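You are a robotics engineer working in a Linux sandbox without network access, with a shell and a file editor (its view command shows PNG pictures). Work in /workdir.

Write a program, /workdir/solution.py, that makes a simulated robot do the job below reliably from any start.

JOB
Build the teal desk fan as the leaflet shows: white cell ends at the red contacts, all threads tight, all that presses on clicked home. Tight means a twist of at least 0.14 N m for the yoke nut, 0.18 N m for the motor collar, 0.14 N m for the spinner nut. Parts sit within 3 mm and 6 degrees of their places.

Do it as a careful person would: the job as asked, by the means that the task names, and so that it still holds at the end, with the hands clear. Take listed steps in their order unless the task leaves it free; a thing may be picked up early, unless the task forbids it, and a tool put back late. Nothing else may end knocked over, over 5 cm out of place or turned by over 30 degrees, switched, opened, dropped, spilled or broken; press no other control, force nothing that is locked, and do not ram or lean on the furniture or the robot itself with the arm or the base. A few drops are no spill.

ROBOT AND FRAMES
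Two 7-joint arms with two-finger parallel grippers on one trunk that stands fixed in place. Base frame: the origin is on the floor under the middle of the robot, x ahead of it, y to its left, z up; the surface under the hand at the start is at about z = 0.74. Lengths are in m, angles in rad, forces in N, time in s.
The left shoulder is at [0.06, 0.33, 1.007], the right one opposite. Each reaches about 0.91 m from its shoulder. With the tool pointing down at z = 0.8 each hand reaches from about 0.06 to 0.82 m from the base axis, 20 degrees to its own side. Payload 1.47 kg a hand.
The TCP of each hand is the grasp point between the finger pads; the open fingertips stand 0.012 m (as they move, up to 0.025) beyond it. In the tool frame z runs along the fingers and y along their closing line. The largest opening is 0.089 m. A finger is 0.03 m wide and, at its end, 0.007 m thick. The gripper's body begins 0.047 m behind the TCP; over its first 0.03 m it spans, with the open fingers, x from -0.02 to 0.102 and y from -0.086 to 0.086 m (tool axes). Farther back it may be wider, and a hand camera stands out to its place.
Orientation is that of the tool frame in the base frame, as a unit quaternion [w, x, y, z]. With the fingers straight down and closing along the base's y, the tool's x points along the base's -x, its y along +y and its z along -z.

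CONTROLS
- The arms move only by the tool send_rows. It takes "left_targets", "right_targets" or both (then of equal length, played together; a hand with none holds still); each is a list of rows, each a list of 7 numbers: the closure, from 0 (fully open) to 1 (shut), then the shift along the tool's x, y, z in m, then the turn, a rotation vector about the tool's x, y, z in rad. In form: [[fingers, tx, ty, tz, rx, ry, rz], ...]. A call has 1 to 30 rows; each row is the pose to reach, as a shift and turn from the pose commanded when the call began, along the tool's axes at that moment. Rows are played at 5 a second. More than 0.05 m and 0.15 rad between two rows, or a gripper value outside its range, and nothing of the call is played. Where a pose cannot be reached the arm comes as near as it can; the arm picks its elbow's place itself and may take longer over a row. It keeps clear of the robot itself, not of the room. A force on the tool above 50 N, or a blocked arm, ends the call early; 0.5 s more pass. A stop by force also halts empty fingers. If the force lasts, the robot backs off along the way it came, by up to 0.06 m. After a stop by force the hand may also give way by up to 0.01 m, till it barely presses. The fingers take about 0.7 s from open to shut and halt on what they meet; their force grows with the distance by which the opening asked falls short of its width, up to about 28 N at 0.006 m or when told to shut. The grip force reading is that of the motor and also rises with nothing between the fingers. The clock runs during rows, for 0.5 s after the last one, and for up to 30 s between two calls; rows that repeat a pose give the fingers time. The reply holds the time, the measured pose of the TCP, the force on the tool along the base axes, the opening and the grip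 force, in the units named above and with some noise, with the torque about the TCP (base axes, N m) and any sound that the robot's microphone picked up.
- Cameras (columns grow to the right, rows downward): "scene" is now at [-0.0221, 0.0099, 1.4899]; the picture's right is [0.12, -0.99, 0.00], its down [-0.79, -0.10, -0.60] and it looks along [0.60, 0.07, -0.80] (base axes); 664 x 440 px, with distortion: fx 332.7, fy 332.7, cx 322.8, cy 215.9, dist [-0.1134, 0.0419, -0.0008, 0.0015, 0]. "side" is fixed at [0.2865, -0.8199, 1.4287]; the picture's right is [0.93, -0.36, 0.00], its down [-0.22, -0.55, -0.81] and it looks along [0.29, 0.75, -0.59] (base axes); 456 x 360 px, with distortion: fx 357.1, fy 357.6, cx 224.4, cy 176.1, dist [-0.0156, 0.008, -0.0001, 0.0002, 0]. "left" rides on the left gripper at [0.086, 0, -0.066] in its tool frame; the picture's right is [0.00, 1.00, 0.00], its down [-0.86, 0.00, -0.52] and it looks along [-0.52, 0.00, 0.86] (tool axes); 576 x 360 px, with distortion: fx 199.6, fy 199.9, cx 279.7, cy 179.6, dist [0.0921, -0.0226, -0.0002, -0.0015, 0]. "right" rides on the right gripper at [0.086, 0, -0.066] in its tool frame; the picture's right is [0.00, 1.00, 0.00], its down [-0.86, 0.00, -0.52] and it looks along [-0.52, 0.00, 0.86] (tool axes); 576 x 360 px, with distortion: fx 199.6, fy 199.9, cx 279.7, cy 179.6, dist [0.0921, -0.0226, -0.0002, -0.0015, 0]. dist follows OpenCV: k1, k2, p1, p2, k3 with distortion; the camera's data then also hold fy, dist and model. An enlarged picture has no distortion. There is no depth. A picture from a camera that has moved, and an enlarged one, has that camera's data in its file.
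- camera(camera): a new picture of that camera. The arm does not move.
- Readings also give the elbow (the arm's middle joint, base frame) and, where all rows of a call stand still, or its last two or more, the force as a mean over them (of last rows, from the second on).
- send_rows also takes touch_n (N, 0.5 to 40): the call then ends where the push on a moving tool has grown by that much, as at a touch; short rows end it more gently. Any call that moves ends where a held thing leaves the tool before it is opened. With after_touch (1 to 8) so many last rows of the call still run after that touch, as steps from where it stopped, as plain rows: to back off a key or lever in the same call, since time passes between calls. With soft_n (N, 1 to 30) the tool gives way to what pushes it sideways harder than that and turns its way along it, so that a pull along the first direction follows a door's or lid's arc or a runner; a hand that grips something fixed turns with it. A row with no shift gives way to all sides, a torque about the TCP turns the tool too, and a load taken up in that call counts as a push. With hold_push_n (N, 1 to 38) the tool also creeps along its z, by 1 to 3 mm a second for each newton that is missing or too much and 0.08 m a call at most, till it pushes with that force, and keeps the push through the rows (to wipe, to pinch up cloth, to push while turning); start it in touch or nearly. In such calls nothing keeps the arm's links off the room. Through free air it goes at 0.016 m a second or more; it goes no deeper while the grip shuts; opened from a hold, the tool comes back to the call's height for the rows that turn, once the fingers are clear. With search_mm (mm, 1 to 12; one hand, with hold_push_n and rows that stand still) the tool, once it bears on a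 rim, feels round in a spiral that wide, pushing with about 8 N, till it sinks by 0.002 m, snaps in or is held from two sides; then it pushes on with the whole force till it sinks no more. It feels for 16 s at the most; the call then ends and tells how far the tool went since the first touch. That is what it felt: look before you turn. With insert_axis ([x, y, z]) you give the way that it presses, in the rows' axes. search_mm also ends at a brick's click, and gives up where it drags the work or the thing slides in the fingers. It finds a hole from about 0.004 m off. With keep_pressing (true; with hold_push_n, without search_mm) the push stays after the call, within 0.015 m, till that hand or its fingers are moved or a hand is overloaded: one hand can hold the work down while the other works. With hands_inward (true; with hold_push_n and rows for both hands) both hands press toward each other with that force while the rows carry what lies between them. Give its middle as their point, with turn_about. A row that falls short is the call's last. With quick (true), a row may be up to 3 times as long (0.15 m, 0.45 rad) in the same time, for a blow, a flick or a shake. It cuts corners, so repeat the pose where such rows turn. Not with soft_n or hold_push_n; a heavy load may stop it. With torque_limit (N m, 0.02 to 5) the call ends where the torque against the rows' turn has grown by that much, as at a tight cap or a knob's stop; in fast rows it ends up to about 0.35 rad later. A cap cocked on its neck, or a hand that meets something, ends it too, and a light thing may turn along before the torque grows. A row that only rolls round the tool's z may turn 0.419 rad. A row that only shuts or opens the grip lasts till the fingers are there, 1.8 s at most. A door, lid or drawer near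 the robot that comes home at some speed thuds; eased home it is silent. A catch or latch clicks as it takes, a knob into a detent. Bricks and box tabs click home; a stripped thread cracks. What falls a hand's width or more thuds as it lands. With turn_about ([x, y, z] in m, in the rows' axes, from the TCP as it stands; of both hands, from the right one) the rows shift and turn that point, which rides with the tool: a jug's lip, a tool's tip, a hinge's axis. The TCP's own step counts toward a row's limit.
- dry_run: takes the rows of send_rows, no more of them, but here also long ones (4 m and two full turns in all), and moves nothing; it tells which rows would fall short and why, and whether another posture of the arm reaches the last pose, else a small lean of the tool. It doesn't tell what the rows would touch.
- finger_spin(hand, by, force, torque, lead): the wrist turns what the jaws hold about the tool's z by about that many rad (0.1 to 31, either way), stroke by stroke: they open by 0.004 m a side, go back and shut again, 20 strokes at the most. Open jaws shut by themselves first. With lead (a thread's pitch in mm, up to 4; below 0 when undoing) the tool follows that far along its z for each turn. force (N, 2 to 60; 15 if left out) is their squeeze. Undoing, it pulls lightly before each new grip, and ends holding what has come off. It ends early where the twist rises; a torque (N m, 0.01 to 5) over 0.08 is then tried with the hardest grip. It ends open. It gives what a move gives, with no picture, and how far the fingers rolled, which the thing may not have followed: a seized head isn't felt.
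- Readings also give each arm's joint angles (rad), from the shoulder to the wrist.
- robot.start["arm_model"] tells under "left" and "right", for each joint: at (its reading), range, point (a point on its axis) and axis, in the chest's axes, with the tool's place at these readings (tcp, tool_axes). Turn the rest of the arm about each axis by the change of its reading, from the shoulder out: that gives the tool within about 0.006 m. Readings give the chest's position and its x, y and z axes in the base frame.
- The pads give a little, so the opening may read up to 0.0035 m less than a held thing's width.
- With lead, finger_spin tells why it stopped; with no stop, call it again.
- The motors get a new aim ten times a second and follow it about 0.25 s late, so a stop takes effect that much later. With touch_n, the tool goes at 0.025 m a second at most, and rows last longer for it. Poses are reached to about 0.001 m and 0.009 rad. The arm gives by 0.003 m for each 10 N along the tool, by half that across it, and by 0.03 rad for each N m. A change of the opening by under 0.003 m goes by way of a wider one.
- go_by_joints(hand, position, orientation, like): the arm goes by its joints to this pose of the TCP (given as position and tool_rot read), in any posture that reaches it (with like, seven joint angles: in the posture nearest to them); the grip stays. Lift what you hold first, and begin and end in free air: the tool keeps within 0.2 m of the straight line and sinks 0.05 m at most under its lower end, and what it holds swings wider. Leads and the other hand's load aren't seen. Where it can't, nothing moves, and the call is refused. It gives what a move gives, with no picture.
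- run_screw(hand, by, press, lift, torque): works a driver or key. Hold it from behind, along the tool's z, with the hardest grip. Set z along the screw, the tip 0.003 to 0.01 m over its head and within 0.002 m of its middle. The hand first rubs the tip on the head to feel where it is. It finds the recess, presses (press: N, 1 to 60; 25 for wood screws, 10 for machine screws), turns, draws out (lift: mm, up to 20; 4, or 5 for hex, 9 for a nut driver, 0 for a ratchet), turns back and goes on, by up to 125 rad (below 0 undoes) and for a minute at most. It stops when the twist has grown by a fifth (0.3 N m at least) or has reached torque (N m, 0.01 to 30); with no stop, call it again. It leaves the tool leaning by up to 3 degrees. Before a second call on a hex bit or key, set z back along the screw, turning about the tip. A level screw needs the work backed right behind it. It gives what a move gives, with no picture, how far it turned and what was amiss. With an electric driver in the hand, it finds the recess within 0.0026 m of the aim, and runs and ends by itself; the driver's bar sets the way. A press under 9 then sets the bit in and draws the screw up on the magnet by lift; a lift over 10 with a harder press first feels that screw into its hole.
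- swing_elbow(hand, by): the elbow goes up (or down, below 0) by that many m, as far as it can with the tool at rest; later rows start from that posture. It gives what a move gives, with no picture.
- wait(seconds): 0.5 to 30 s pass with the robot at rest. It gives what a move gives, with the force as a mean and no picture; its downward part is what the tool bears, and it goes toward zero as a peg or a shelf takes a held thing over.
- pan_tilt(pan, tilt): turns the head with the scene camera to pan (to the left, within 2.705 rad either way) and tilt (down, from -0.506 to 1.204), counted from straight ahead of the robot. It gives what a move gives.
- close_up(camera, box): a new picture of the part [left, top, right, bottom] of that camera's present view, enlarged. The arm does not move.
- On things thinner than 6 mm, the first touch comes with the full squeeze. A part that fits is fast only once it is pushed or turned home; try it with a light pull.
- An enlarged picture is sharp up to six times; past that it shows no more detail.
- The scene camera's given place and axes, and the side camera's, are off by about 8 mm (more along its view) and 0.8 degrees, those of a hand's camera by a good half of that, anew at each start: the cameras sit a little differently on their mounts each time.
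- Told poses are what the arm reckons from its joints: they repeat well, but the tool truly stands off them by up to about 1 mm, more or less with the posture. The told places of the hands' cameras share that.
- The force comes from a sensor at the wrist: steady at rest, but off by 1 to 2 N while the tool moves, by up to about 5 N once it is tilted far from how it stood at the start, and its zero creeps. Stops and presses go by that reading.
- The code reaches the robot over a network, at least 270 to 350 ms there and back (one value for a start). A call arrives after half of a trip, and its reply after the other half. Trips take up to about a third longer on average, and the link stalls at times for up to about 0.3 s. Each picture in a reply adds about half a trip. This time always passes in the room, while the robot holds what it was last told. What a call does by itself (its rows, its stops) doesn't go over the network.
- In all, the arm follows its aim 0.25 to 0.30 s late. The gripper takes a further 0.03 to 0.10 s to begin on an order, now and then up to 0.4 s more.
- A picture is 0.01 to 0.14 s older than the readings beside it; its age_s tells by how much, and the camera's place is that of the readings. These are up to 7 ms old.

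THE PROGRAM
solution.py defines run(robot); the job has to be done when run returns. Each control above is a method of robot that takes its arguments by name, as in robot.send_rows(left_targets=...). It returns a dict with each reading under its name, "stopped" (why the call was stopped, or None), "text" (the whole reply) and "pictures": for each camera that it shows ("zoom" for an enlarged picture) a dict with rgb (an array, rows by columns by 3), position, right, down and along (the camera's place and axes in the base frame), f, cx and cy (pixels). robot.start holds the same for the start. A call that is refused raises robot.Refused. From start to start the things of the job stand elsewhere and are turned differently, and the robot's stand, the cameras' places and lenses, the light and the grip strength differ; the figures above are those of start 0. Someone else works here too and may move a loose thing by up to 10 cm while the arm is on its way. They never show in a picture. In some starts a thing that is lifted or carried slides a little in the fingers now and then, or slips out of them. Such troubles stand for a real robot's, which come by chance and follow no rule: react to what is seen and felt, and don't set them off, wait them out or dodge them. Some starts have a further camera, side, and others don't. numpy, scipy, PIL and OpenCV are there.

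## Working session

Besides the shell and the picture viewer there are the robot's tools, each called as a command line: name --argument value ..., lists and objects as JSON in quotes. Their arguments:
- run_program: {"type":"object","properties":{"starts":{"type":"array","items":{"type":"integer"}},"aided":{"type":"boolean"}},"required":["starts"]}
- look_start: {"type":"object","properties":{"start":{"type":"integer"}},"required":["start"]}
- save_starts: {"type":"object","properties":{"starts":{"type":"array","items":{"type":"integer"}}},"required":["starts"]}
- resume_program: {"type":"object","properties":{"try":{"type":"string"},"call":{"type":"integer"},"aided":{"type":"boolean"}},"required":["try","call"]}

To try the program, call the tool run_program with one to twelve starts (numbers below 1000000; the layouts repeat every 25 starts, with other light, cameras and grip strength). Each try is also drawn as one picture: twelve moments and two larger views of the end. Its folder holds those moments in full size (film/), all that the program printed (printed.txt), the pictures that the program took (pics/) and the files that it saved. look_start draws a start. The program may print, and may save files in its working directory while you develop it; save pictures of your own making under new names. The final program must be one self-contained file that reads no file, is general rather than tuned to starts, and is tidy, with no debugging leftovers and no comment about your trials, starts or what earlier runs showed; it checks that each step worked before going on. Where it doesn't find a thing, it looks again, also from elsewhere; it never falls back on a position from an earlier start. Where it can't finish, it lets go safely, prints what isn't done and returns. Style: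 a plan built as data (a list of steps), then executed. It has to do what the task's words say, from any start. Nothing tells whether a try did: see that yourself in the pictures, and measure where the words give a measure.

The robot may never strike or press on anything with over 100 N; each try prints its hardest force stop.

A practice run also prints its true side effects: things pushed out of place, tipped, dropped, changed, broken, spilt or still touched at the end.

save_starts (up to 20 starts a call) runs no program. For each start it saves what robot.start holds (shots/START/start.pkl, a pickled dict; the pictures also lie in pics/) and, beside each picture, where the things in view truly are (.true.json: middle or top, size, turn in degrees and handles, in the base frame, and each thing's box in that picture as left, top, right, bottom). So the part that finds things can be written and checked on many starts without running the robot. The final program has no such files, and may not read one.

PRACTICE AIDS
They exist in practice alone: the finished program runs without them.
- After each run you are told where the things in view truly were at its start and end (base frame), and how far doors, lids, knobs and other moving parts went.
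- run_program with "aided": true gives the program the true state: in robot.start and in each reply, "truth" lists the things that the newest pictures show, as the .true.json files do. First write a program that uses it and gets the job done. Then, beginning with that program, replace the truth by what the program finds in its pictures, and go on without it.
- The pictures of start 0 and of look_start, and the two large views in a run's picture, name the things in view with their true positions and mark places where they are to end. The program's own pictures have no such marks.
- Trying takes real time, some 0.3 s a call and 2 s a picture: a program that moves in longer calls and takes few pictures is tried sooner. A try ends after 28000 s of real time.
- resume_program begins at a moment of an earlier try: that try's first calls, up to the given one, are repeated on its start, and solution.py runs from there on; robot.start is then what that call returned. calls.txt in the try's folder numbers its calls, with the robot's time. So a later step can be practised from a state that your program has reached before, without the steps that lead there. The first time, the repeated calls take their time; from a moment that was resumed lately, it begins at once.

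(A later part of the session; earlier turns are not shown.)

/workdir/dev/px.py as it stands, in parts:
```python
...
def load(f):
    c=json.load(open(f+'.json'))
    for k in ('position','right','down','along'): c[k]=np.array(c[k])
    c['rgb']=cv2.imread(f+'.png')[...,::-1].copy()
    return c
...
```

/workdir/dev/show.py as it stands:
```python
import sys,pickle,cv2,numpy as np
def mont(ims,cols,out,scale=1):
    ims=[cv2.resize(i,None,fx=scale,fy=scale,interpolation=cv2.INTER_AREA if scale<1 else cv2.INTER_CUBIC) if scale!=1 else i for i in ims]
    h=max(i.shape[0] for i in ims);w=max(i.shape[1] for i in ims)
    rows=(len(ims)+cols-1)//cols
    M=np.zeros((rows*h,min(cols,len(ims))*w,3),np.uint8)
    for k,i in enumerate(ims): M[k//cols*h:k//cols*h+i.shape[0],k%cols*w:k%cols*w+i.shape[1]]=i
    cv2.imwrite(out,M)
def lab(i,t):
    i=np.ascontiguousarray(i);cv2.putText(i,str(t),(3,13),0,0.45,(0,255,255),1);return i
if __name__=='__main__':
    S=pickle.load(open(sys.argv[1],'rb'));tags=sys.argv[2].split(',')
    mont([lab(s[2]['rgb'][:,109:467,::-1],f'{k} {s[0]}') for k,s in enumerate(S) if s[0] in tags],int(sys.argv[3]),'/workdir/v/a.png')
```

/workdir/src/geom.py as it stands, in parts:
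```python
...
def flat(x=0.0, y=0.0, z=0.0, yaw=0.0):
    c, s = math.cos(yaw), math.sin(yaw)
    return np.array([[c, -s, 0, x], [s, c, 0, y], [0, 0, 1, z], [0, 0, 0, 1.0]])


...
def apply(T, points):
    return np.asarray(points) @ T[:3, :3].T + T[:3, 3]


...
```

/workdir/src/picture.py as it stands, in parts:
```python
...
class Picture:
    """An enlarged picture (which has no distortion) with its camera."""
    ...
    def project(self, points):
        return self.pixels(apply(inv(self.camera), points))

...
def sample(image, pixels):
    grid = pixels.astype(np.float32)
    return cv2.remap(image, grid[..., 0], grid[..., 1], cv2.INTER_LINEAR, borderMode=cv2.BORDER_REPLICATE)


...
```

View /workdir/v/a.png

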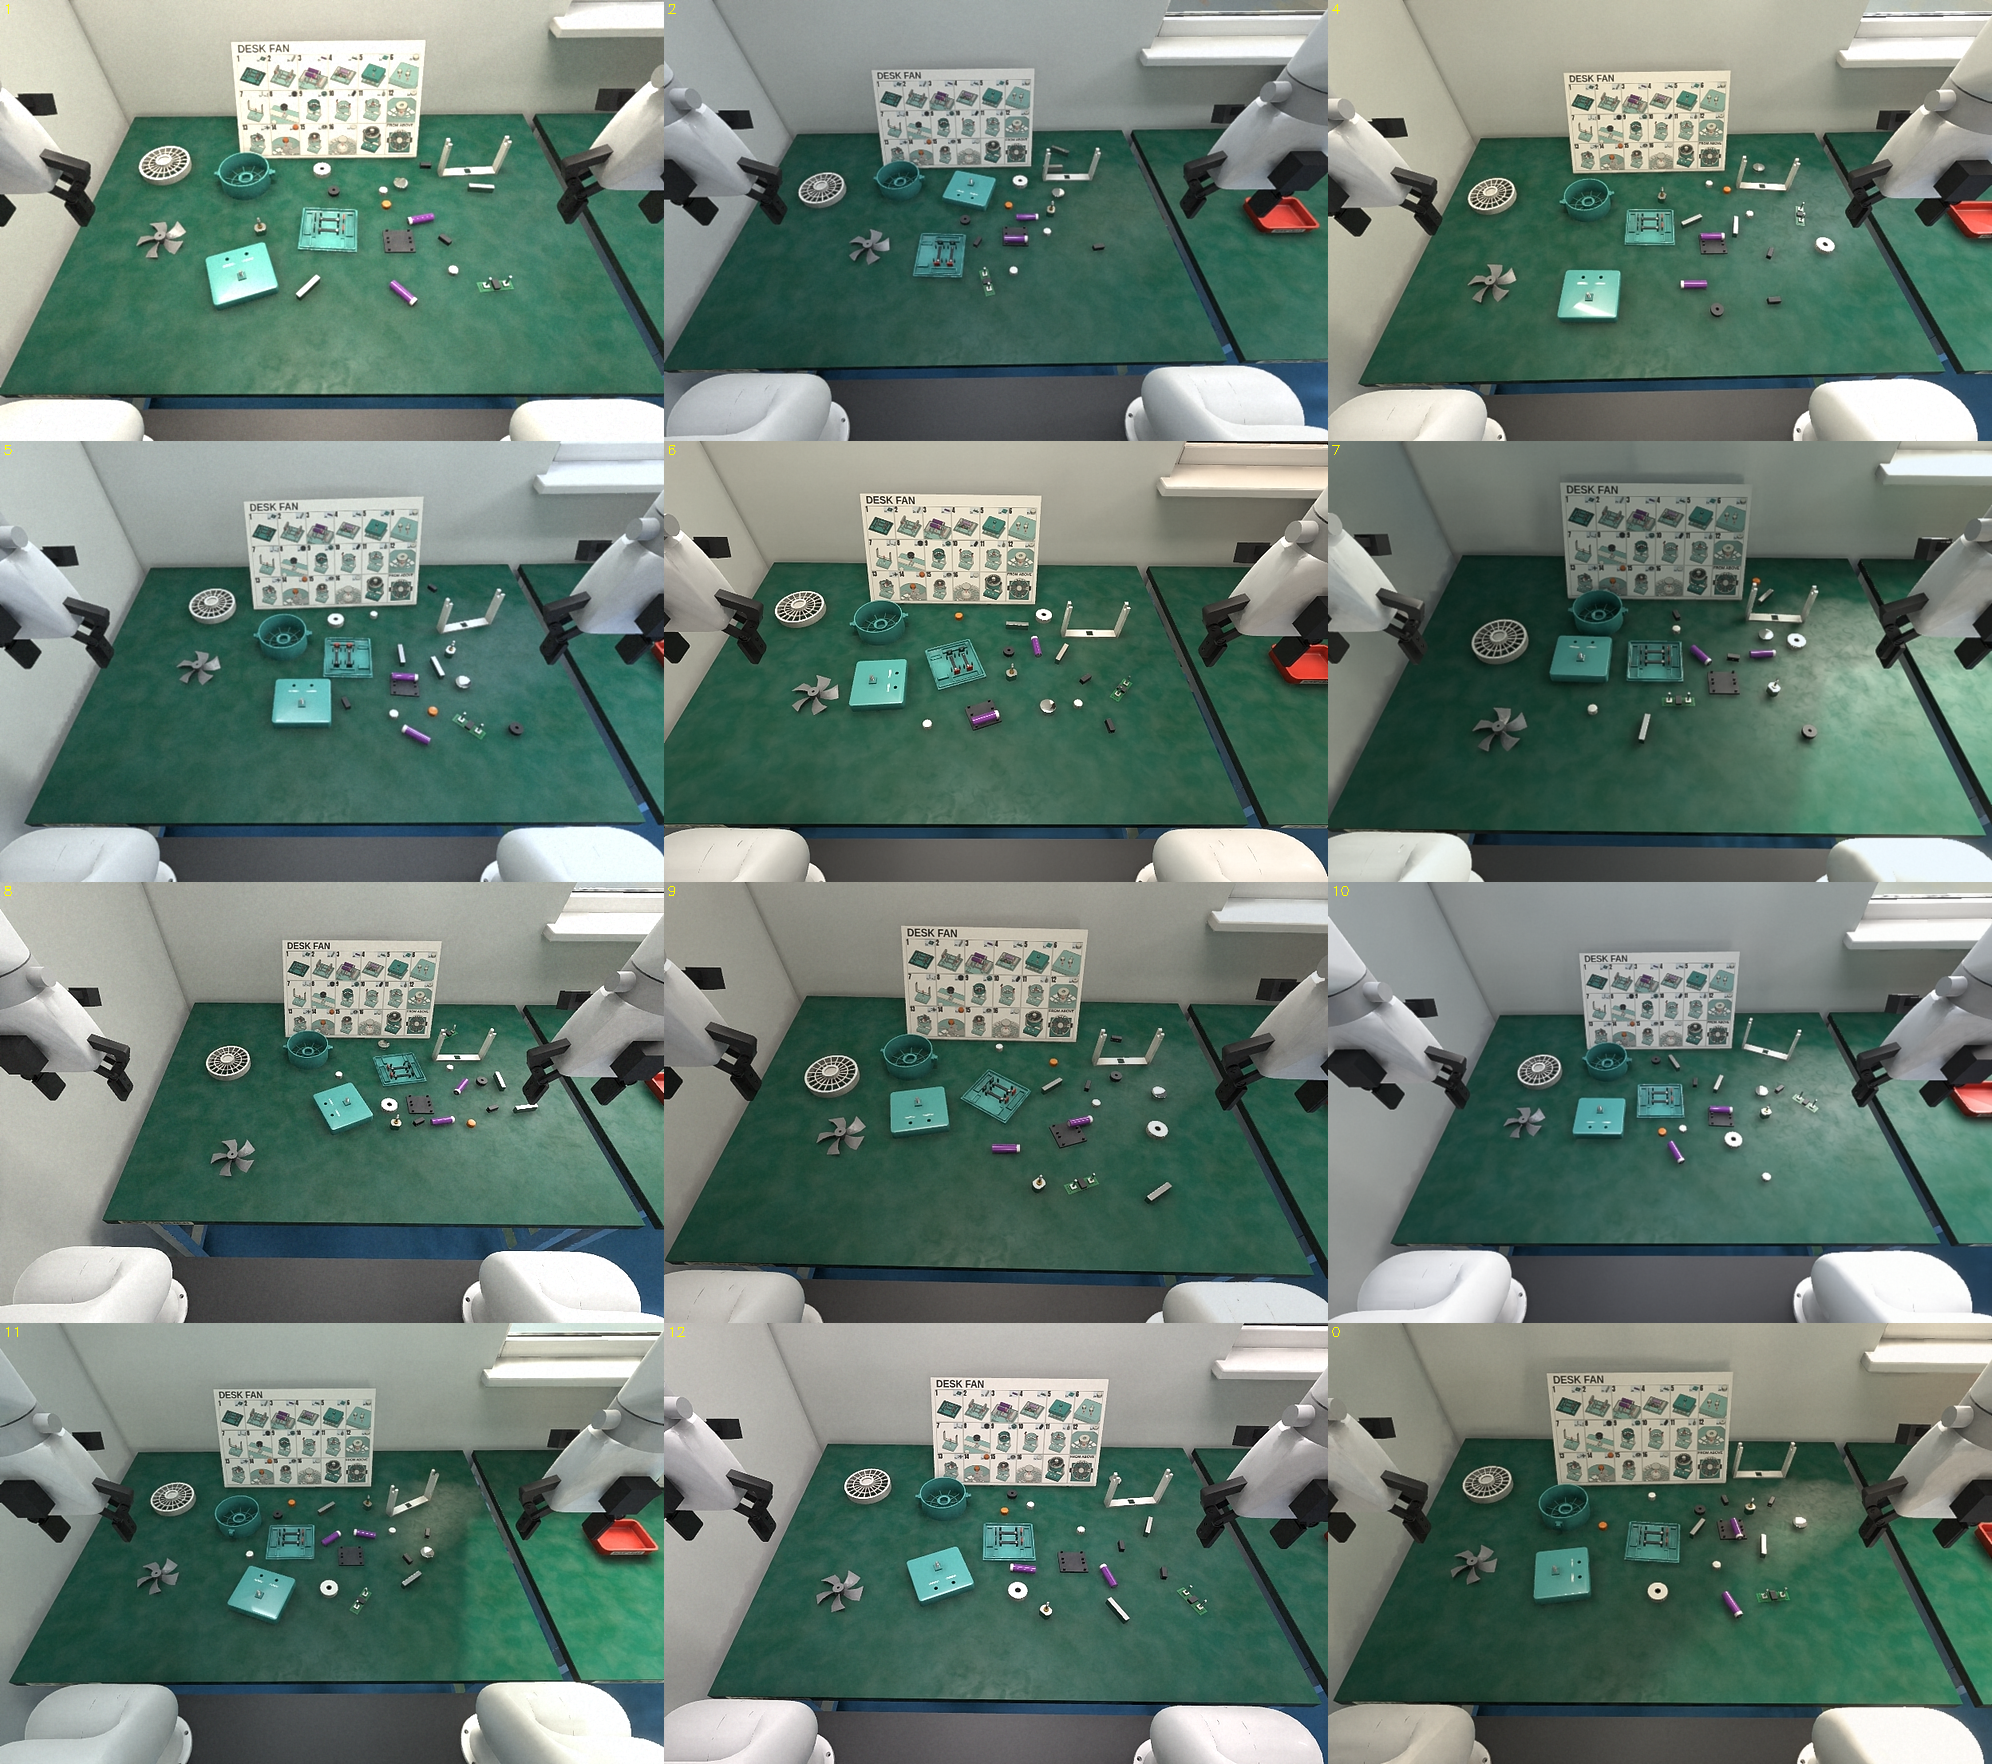

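```bash
cd /workdir/dev; python -c "
import pickle
from show import *
for r in ('005','006'):
    S=pickle.load(open(f'../runs/{r}_start3/S.pkl','rb'))
    print([(k,s[0]) for k,s in enumerate(S)])
S=pickle.load(open(f'../runs/005_start3/S.pkl','rb'))
seen={}
for k,s in enumerate(S): seen.setdefault(s[0],[]).append(k)
mont([lab(S[k][2]['rgb'][:,109:467,::-1],f'{k} {t}') for t,ks in seen.items() for k in ks[-2:]],7,'/workdir/v/a.png',0.78)
"
```

```text
[(0, 'knob'), (1, 'knob'), (2, 'knob'), (3, 'collar'), (4, 'collar'), (5, 'collar'), (6, 'weight'), (7, 'weight'), (8, 'weight'), (9, 'rack'), (10, 'rack'), (11, 'rack'), (12, 'cell'), (13, 'cell'), (14, 'cell'), (15, 'clip'), (16, 'clip'), (17, 'clip'), (18, 'clip'), (19, 'clip'), (20, 'motor'), (21, 'motor'), (22, 'motor'), (23, 'motor'), (24, 'board'), (25, 'board'), (26, 'board'), (27, 'cap'), (28, 'cap'), (29, 'cap'), (30, 'yoke'), (31, 'yoke'), (32, 'yoke'), (33, 'yoke'), (34, 'yoketop'), (35, 'yokemid'), (36, 'impeller'), (37, 'impeller'), (38, 'impeller'), (39, 'impeller'), (40, 'hub'), (41, 'hub'), (42, 'shell'), (43, 'shell'), (44, 'shell'), (45, 'shell'), (46, 'stud'), (47, 'stud'), (48, 'stud'), (49, 'drum'), (50, 'drum'), (51, 'drum'), (52, 'drumhub'), (53, 'trun'), (54, 'trun'), (55, 'nut'), (56, 'spinner'), (57, 'grille'), (58, 'grille'), (59, 'ghub')]
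[(0, 'tilt'), (1, 'tilt'), (2, 'tilt'), (3, 'tilt'), (4, 'tilt'), (5, 'tilt'), (6, 'tilt'), (7, 'yoke'), (8, 'yoked'), (9, 'yoked'), (10, 'yoked'), (11, 'yoke'), (12, 'yoked'), (13, 'yoked'), (14, 'yoked'), (15, 'yoke'), (16, 'yoked'), (17, 'yoked'), (18, 'yoked'), (19, 'yoke'), (20, 'yoked'), (21, 'yoked'), (22, 'yoked'), (23, 'fingers'), (24, 'fingers'), (25, 'fingers'), (26, 'fingers'), (27, 'fingers'), (28, 'tilt'), (29, 'tilt'), (30, 'tilt'), (31, 'tilt'), (32, 'tilt'), (33, 'tilt'), (34, 'tilt'), (35, 'detail'), (36, 'detail'), (37, 'detail'), (38, 'detail'), (39, 'detail'), (40, 'detail'), (41, 'detail'), (42, 'detail'), (43, 'detail'), (44, 'detail'), (45, 'detail'), (46, 'detail'), (47, 'detail'), (48, 'detail'), (49, 'detail'), (50, 'detail'), (51, 'fingers'), (52, 'fingers'), (53, 'fingers'), (54, 'fingers'), (55, 'fingers')]
```

View /workdir/v/a.png

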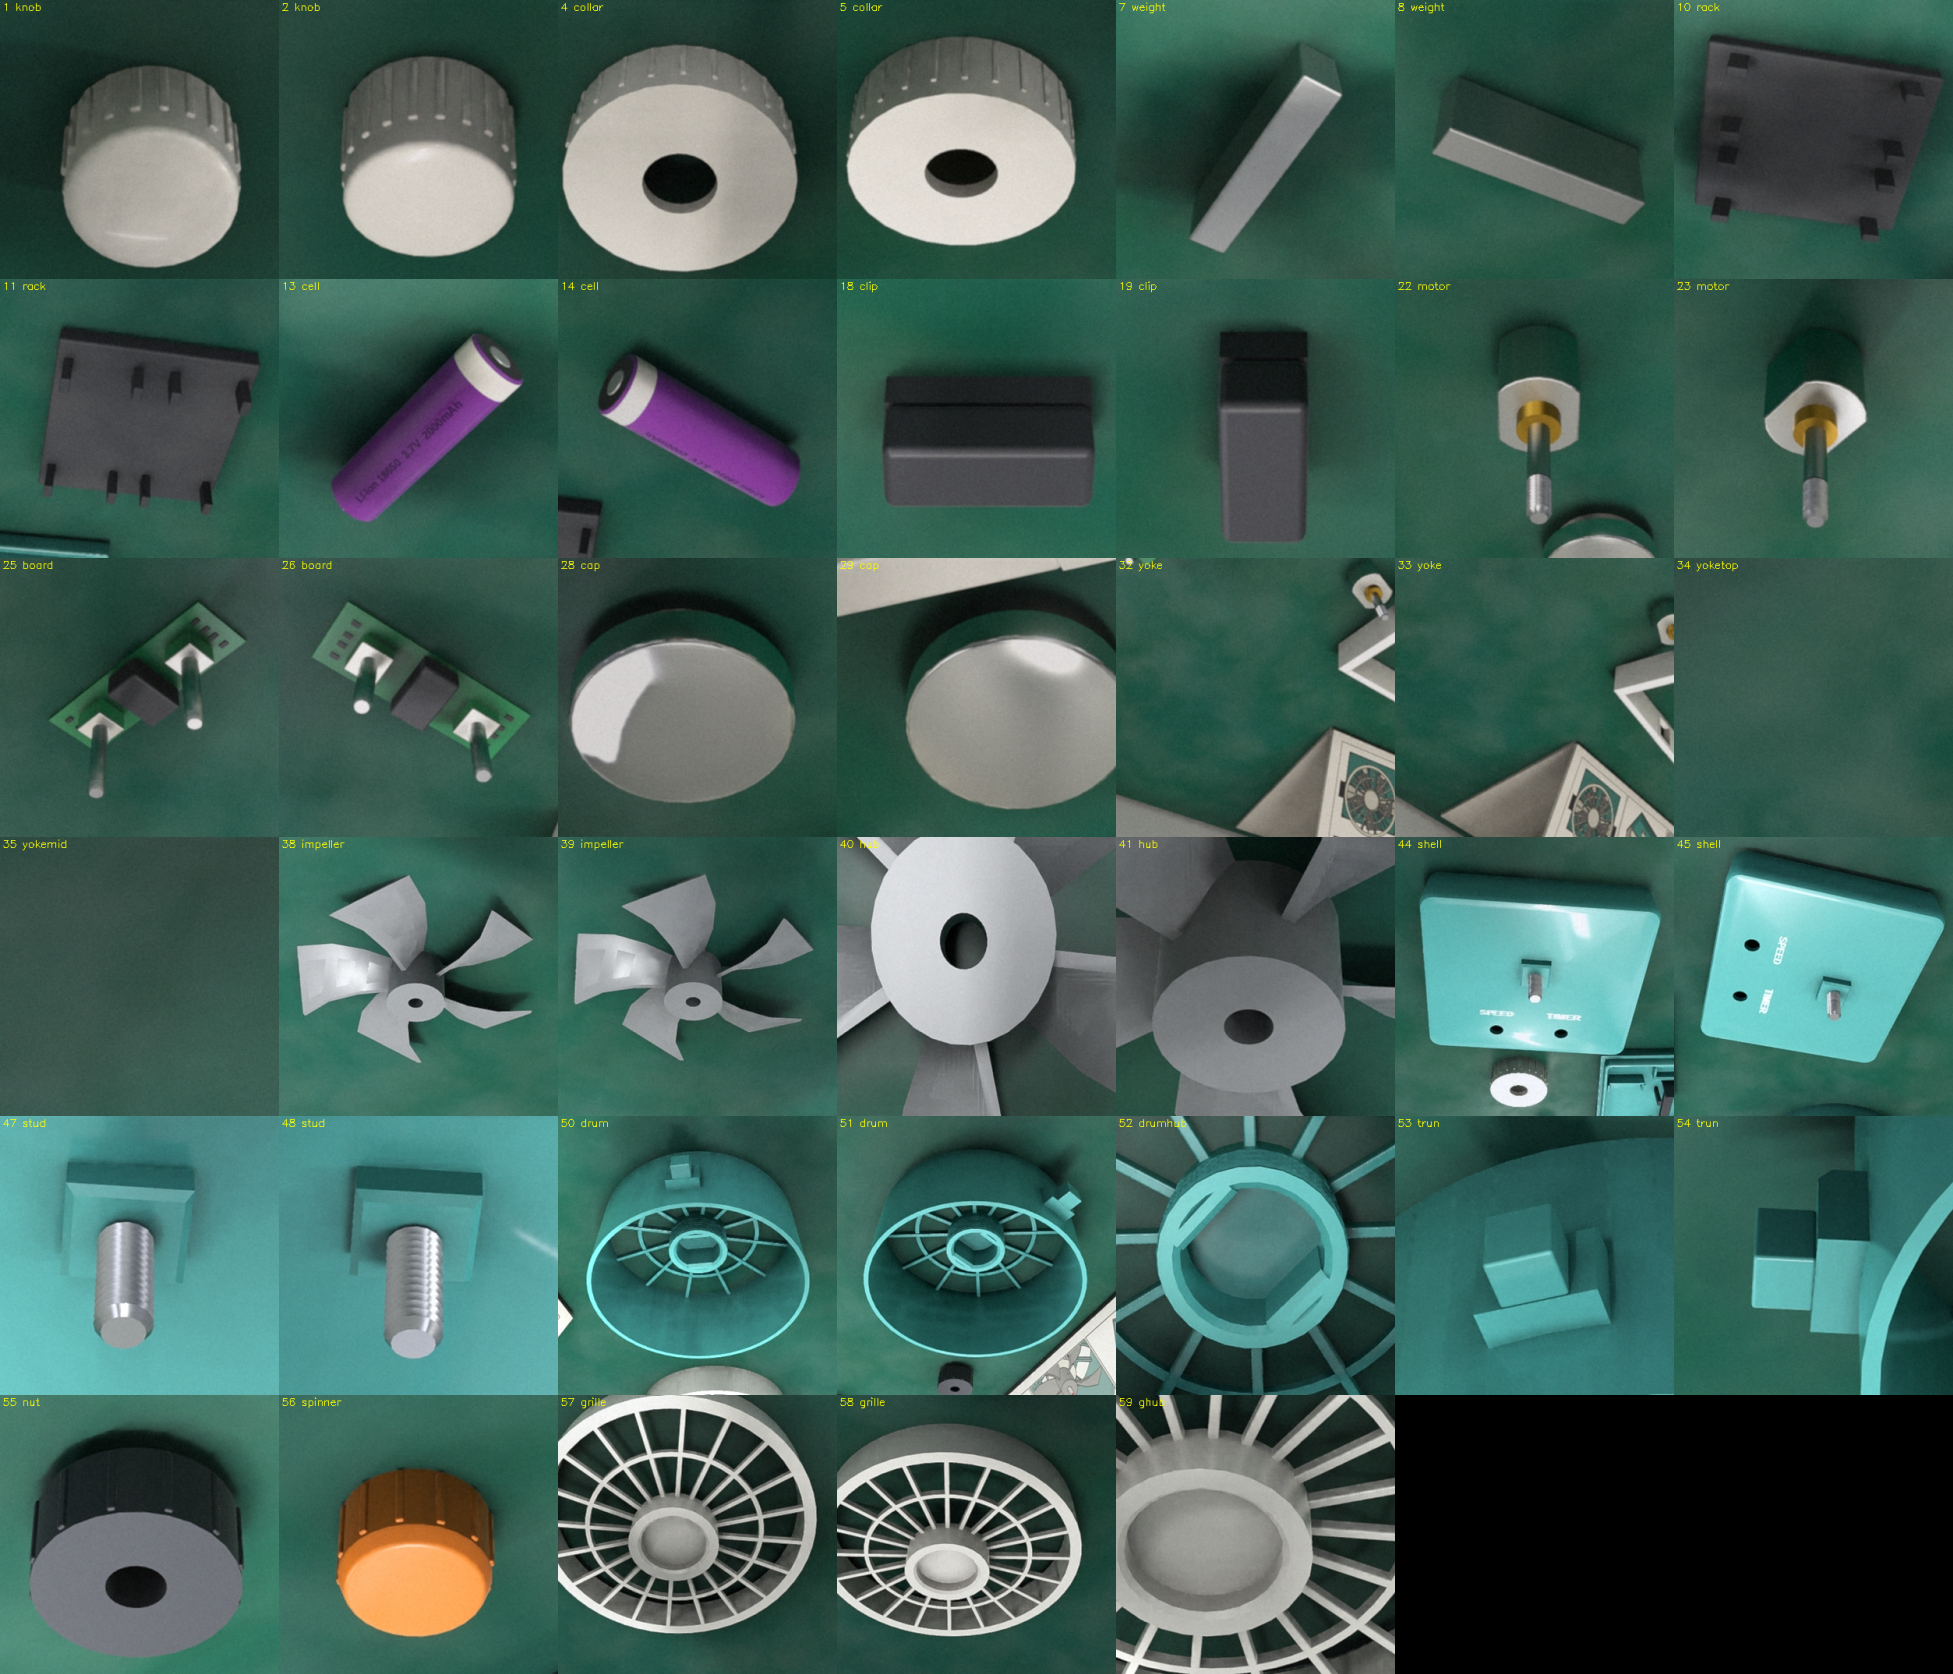

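```bash
cd /workdir/dev; python -c "
import pickle
from show import *
S=pickle.load(open(f'../runs/006_start3/S.pkl','rb'))
ims=[lab(S[k][2]['rgb'][:,109:467,::-1],f'{k}') for k in (7,8,9,10,11,12,13,14,15,16,17,18,23,25,27,35,36,37)]
mont(ims,6,'/workdir/v/a.png',0.9)
"
```

```text
(no output)
```

View /workdir/v/a.png

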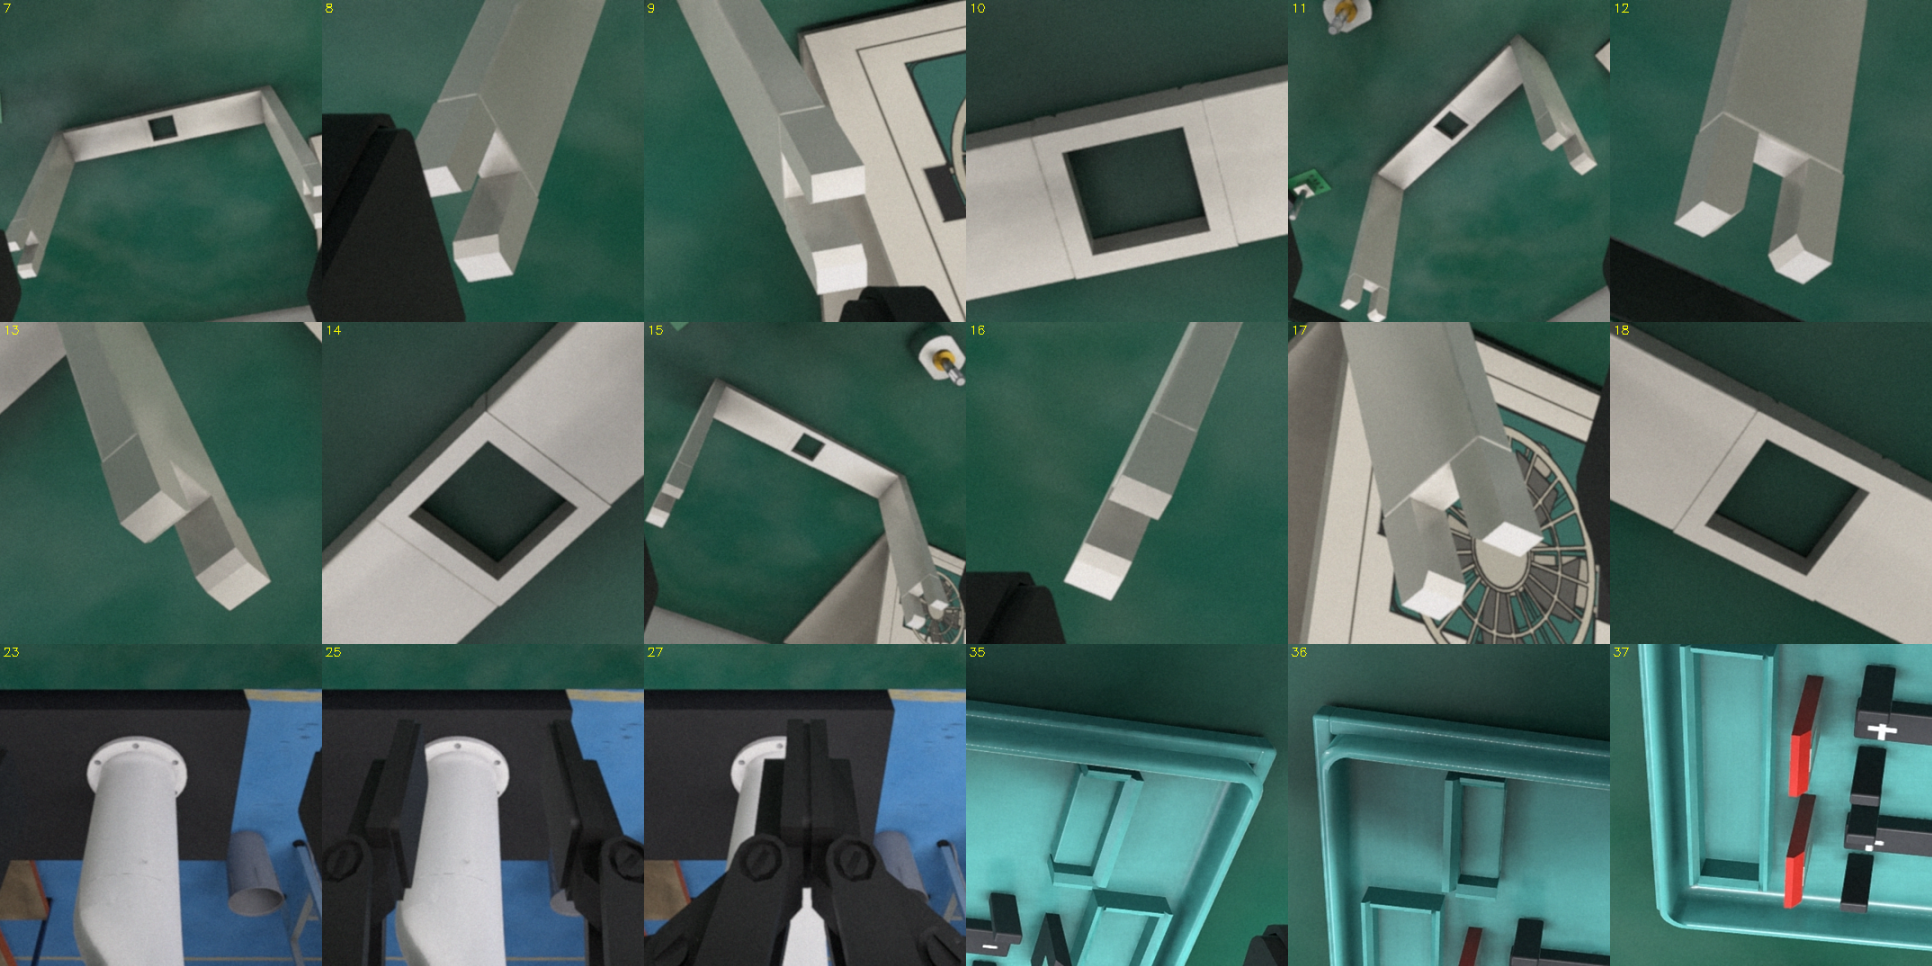

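```bash
cd /workdir/dev; cat > chroma.py <<'E'
import pickle,numpy as np,cv2
from show import *
ims=[]
def sc(rgb,t):
    a=cv2.GaussianBlur(rgb.astype('f4'),(0,0),1.0).reshape(-1,3)
    l=np.log(a+8); u=l[:,1]-l[:,0]; v=l[:,2]-l[:,1]
    im=np.full((300,400,3),128,np.uint8)
    X=((u+1.2)*140).astype(int).clip(0,399);Y=((0.9-v)*170).astype(int).clip(0,299)
    o=np.random.permutation(len(X)); im[Y[o],X[o]]=a[o][:,::-1]
    for k in (-1,-.5,0,.5,1,1.5): im[::3,int((k+1.2)*140)]=255 if k==0 else 90
    for k in (-.5,0,.5): im[int((0.9-k)*170),::3]=255 if k==0 else 90
    return lab(im,t)
for s in (1,2,4,5,6,7,8,9,10,11,12,0):
    V=pickle.load(open(f'../runs/007_start{s}/V.pkl','rb'))
    ims.append(sc(np.vstack([V['zooms'][4]['rgb'][150:],V['zooms'][3]['rgb'][100:,:400].repeat(2,1)[:,:664]]),s))
mont(ims,4,'/workdir/v/a.png')
E
python chroma.py
```

```text
(no output)
```

View /workdir/v/a.png

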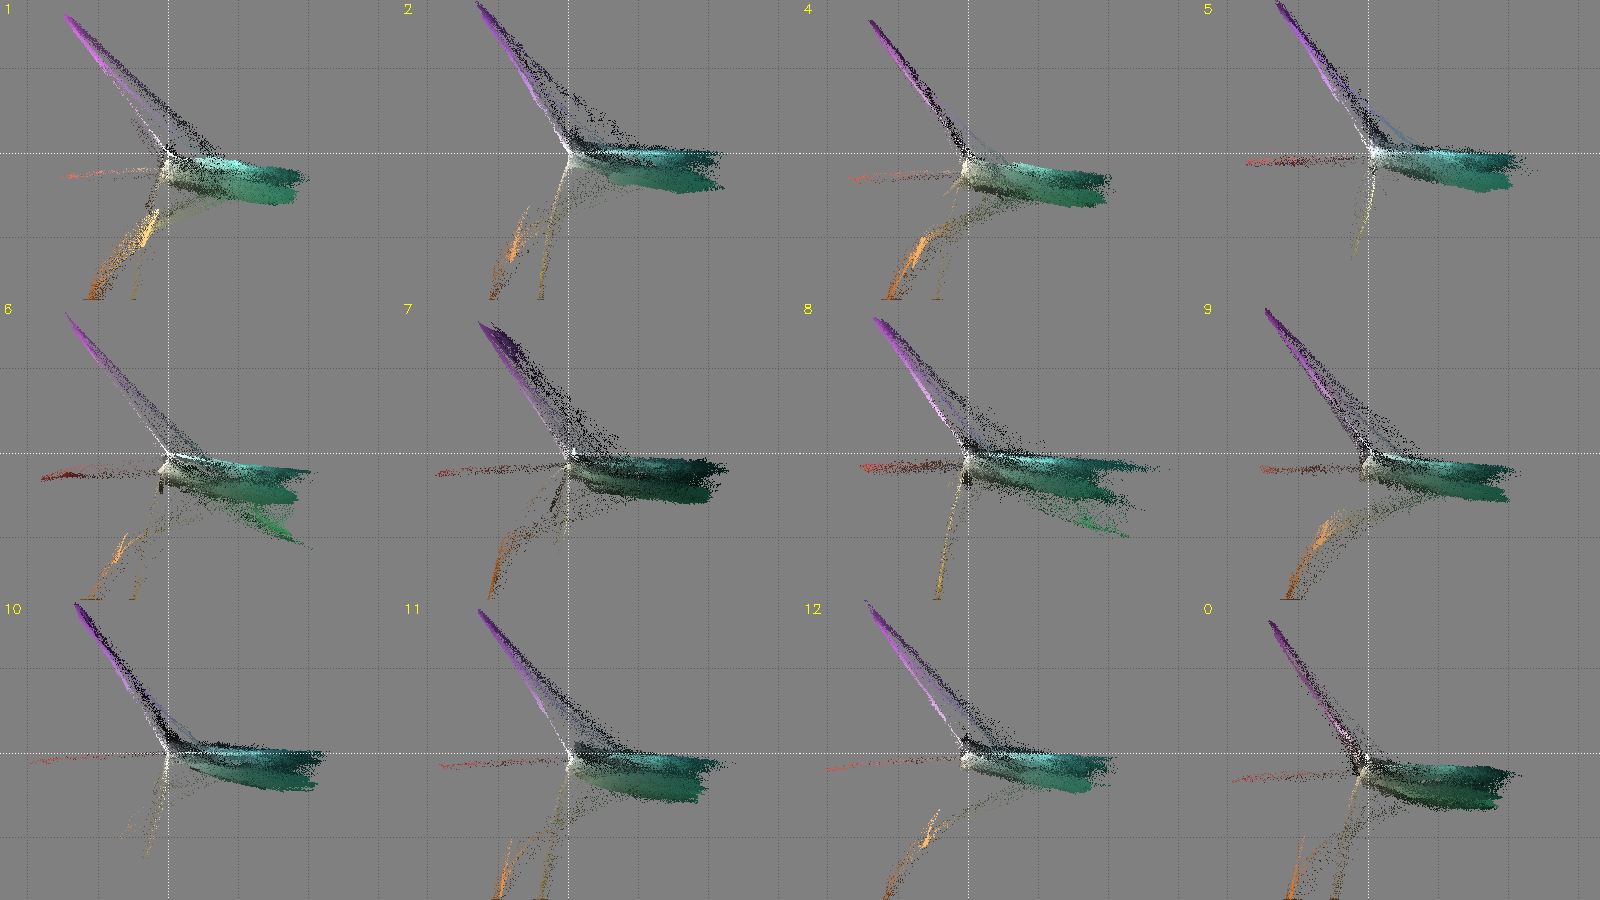

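```bash
cd /workdir/dev; cat > room.py <<'E'
from meas import *
ims=[]
for s in (0,1,2,4,5,6,7,8,9,10,11,12):
    V=pickle.load(open(f'../runs/007_start{s}/V.pkl','rb'))
    p=Picture(V['wide'])
    k=330
    xs=1.15-np.arange(int(1.05*k))/k; ys=0.8-np.arange(int(1.6*k))/k
    X,Y=np.meshgrid(xs,ys,indexing='ij')
    im=sample(p.rgb,p.project(np.stack([X,Y,0*X+0.74],-1)))[...,::-1].astype(np.uint8).copy()
    for x in np.arange(0.2,1.11,0.1): im[int((1.15-x)*k),::4]=(0,255,255)
    for y in np.arange(-0.7,0.71,0.1): im[::4,int((0.8-y)*k)]=(0,255,255) if abs(y)>0.01 else (0,0,255)
    ims.append(lab(im,s))
mont(ims,3,'/workdir/v/a.png')
E
python room.py
```

```text
(no output)
```

View /workdir/v/a.png

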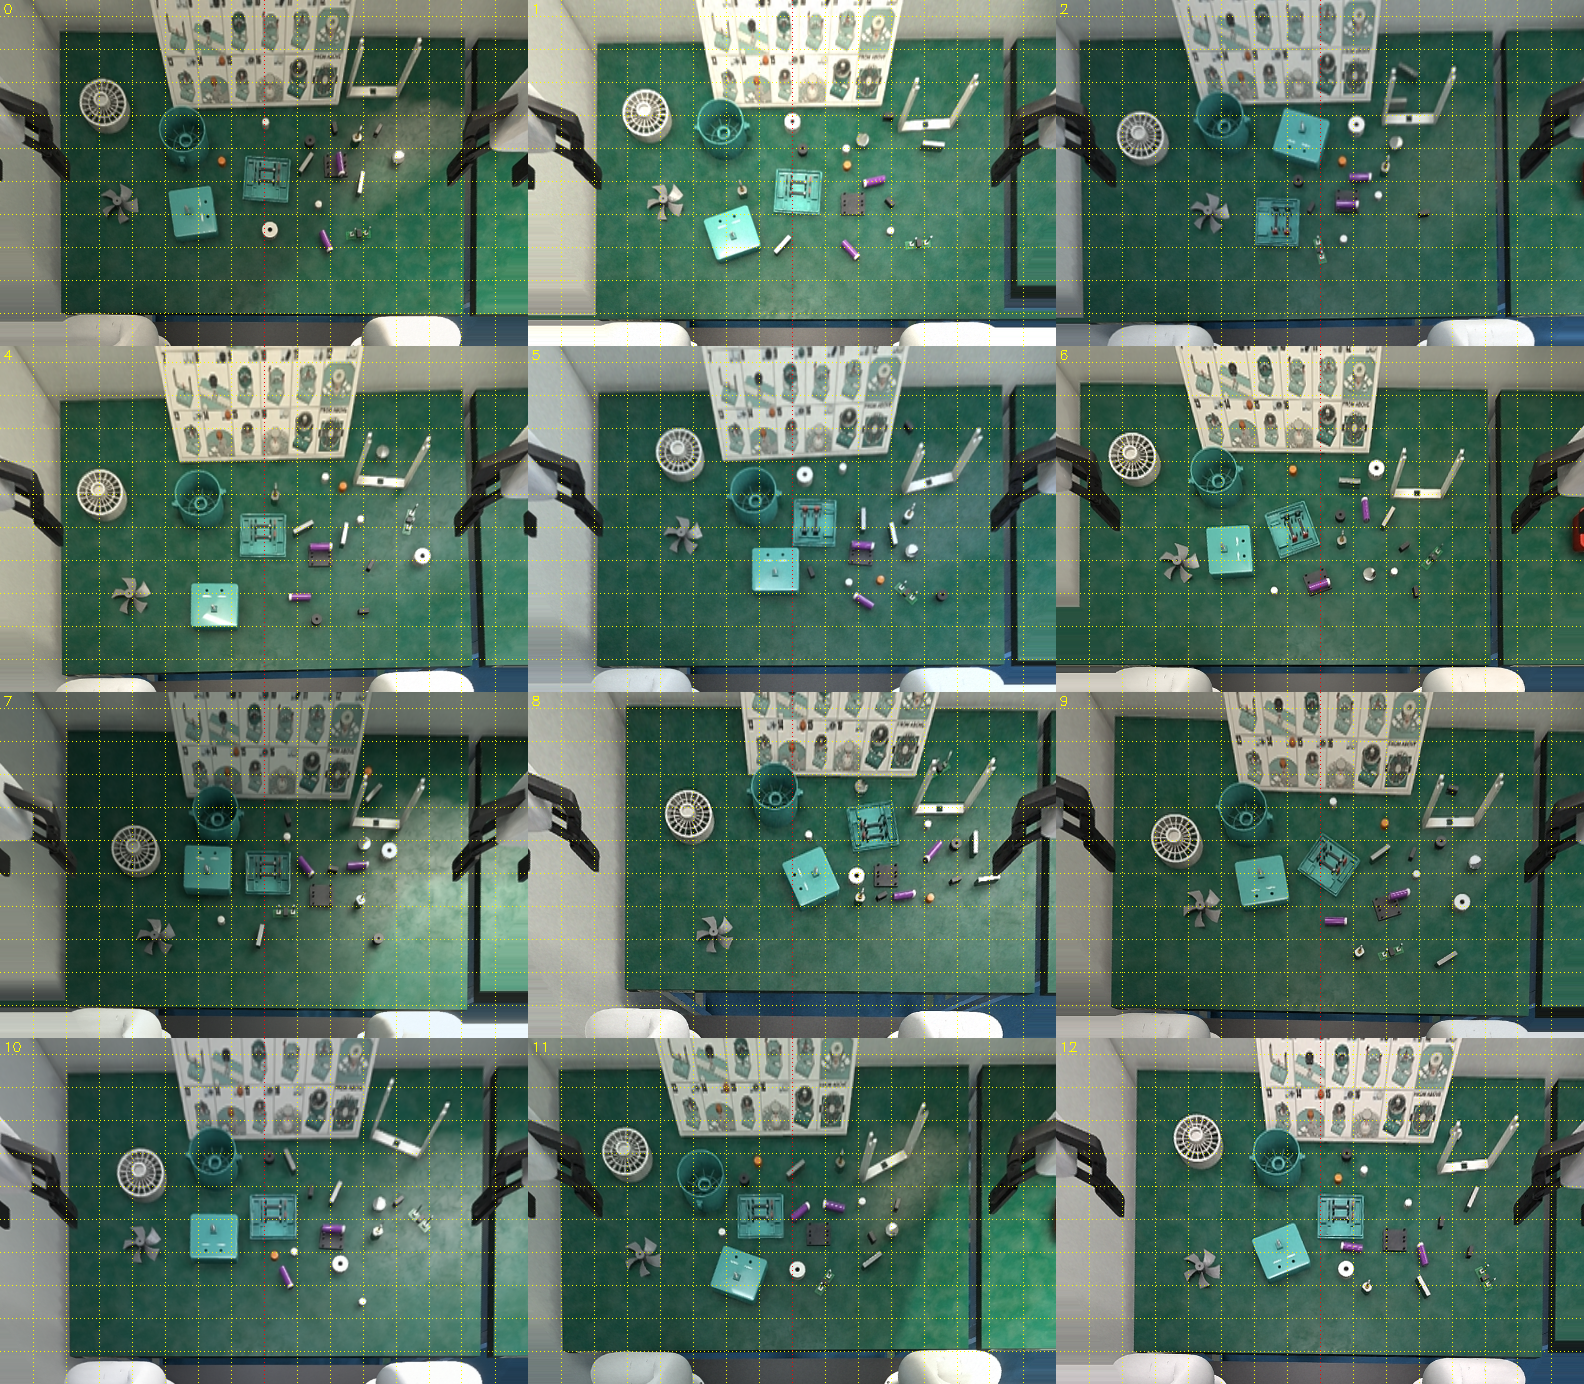

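```bash
cd /workdir/dev; cat > leaf.py <<'E'
from meas import *
from scipy.optimize import least_squares
# corners clicked from the wide pictures: BL, BR, TR, TL
for s,c in ((1,[(239,160),(418,157),(425,40),(232,42)]),(5,[(254,609-441),(417,603-441),(424,497-441),(245,502-441)]),(6,[(869-664,602-441),(1036-664,603-441),(1041-664,496-441),(861-664,494-441)])):
    V=pickle.load(open(f'../runs/007_start{s}/V.pkl','rb')); p=Picture(V['wide'])
    def pts(x):
        T=flat(x[0],x[1],0.74,x[2]); w,l,a=x[3:]
        return apply(T,[[0,w/2,0],[0,-w/2,0],[l*np.cos(a),-w/2,l*np.sin(a)],[l*np.cos(a),w/2,l*np.sin(a)]])
    r=least_squares(lambda x:(p.project(pts(x))-c).ravel(),[0.83,0,0,0.5,0.3,1.0]); print(r.x,np.degrees(r.x[5]),r.cost)
E
python leaf.py
```

```text
[ 0.823 -0.021  0.019  0.51   0.307  0.939] 53.777650998050284 0.4307083587246684
[ 0.817 -0.042  0.054  0.502  0.298  1.016] 58.21945411736081 0.2614442330612517
[ 0.833  0.105 -0.014  0.513  0.303  0.939] 53.79553088244302 0.24308309788012417
```

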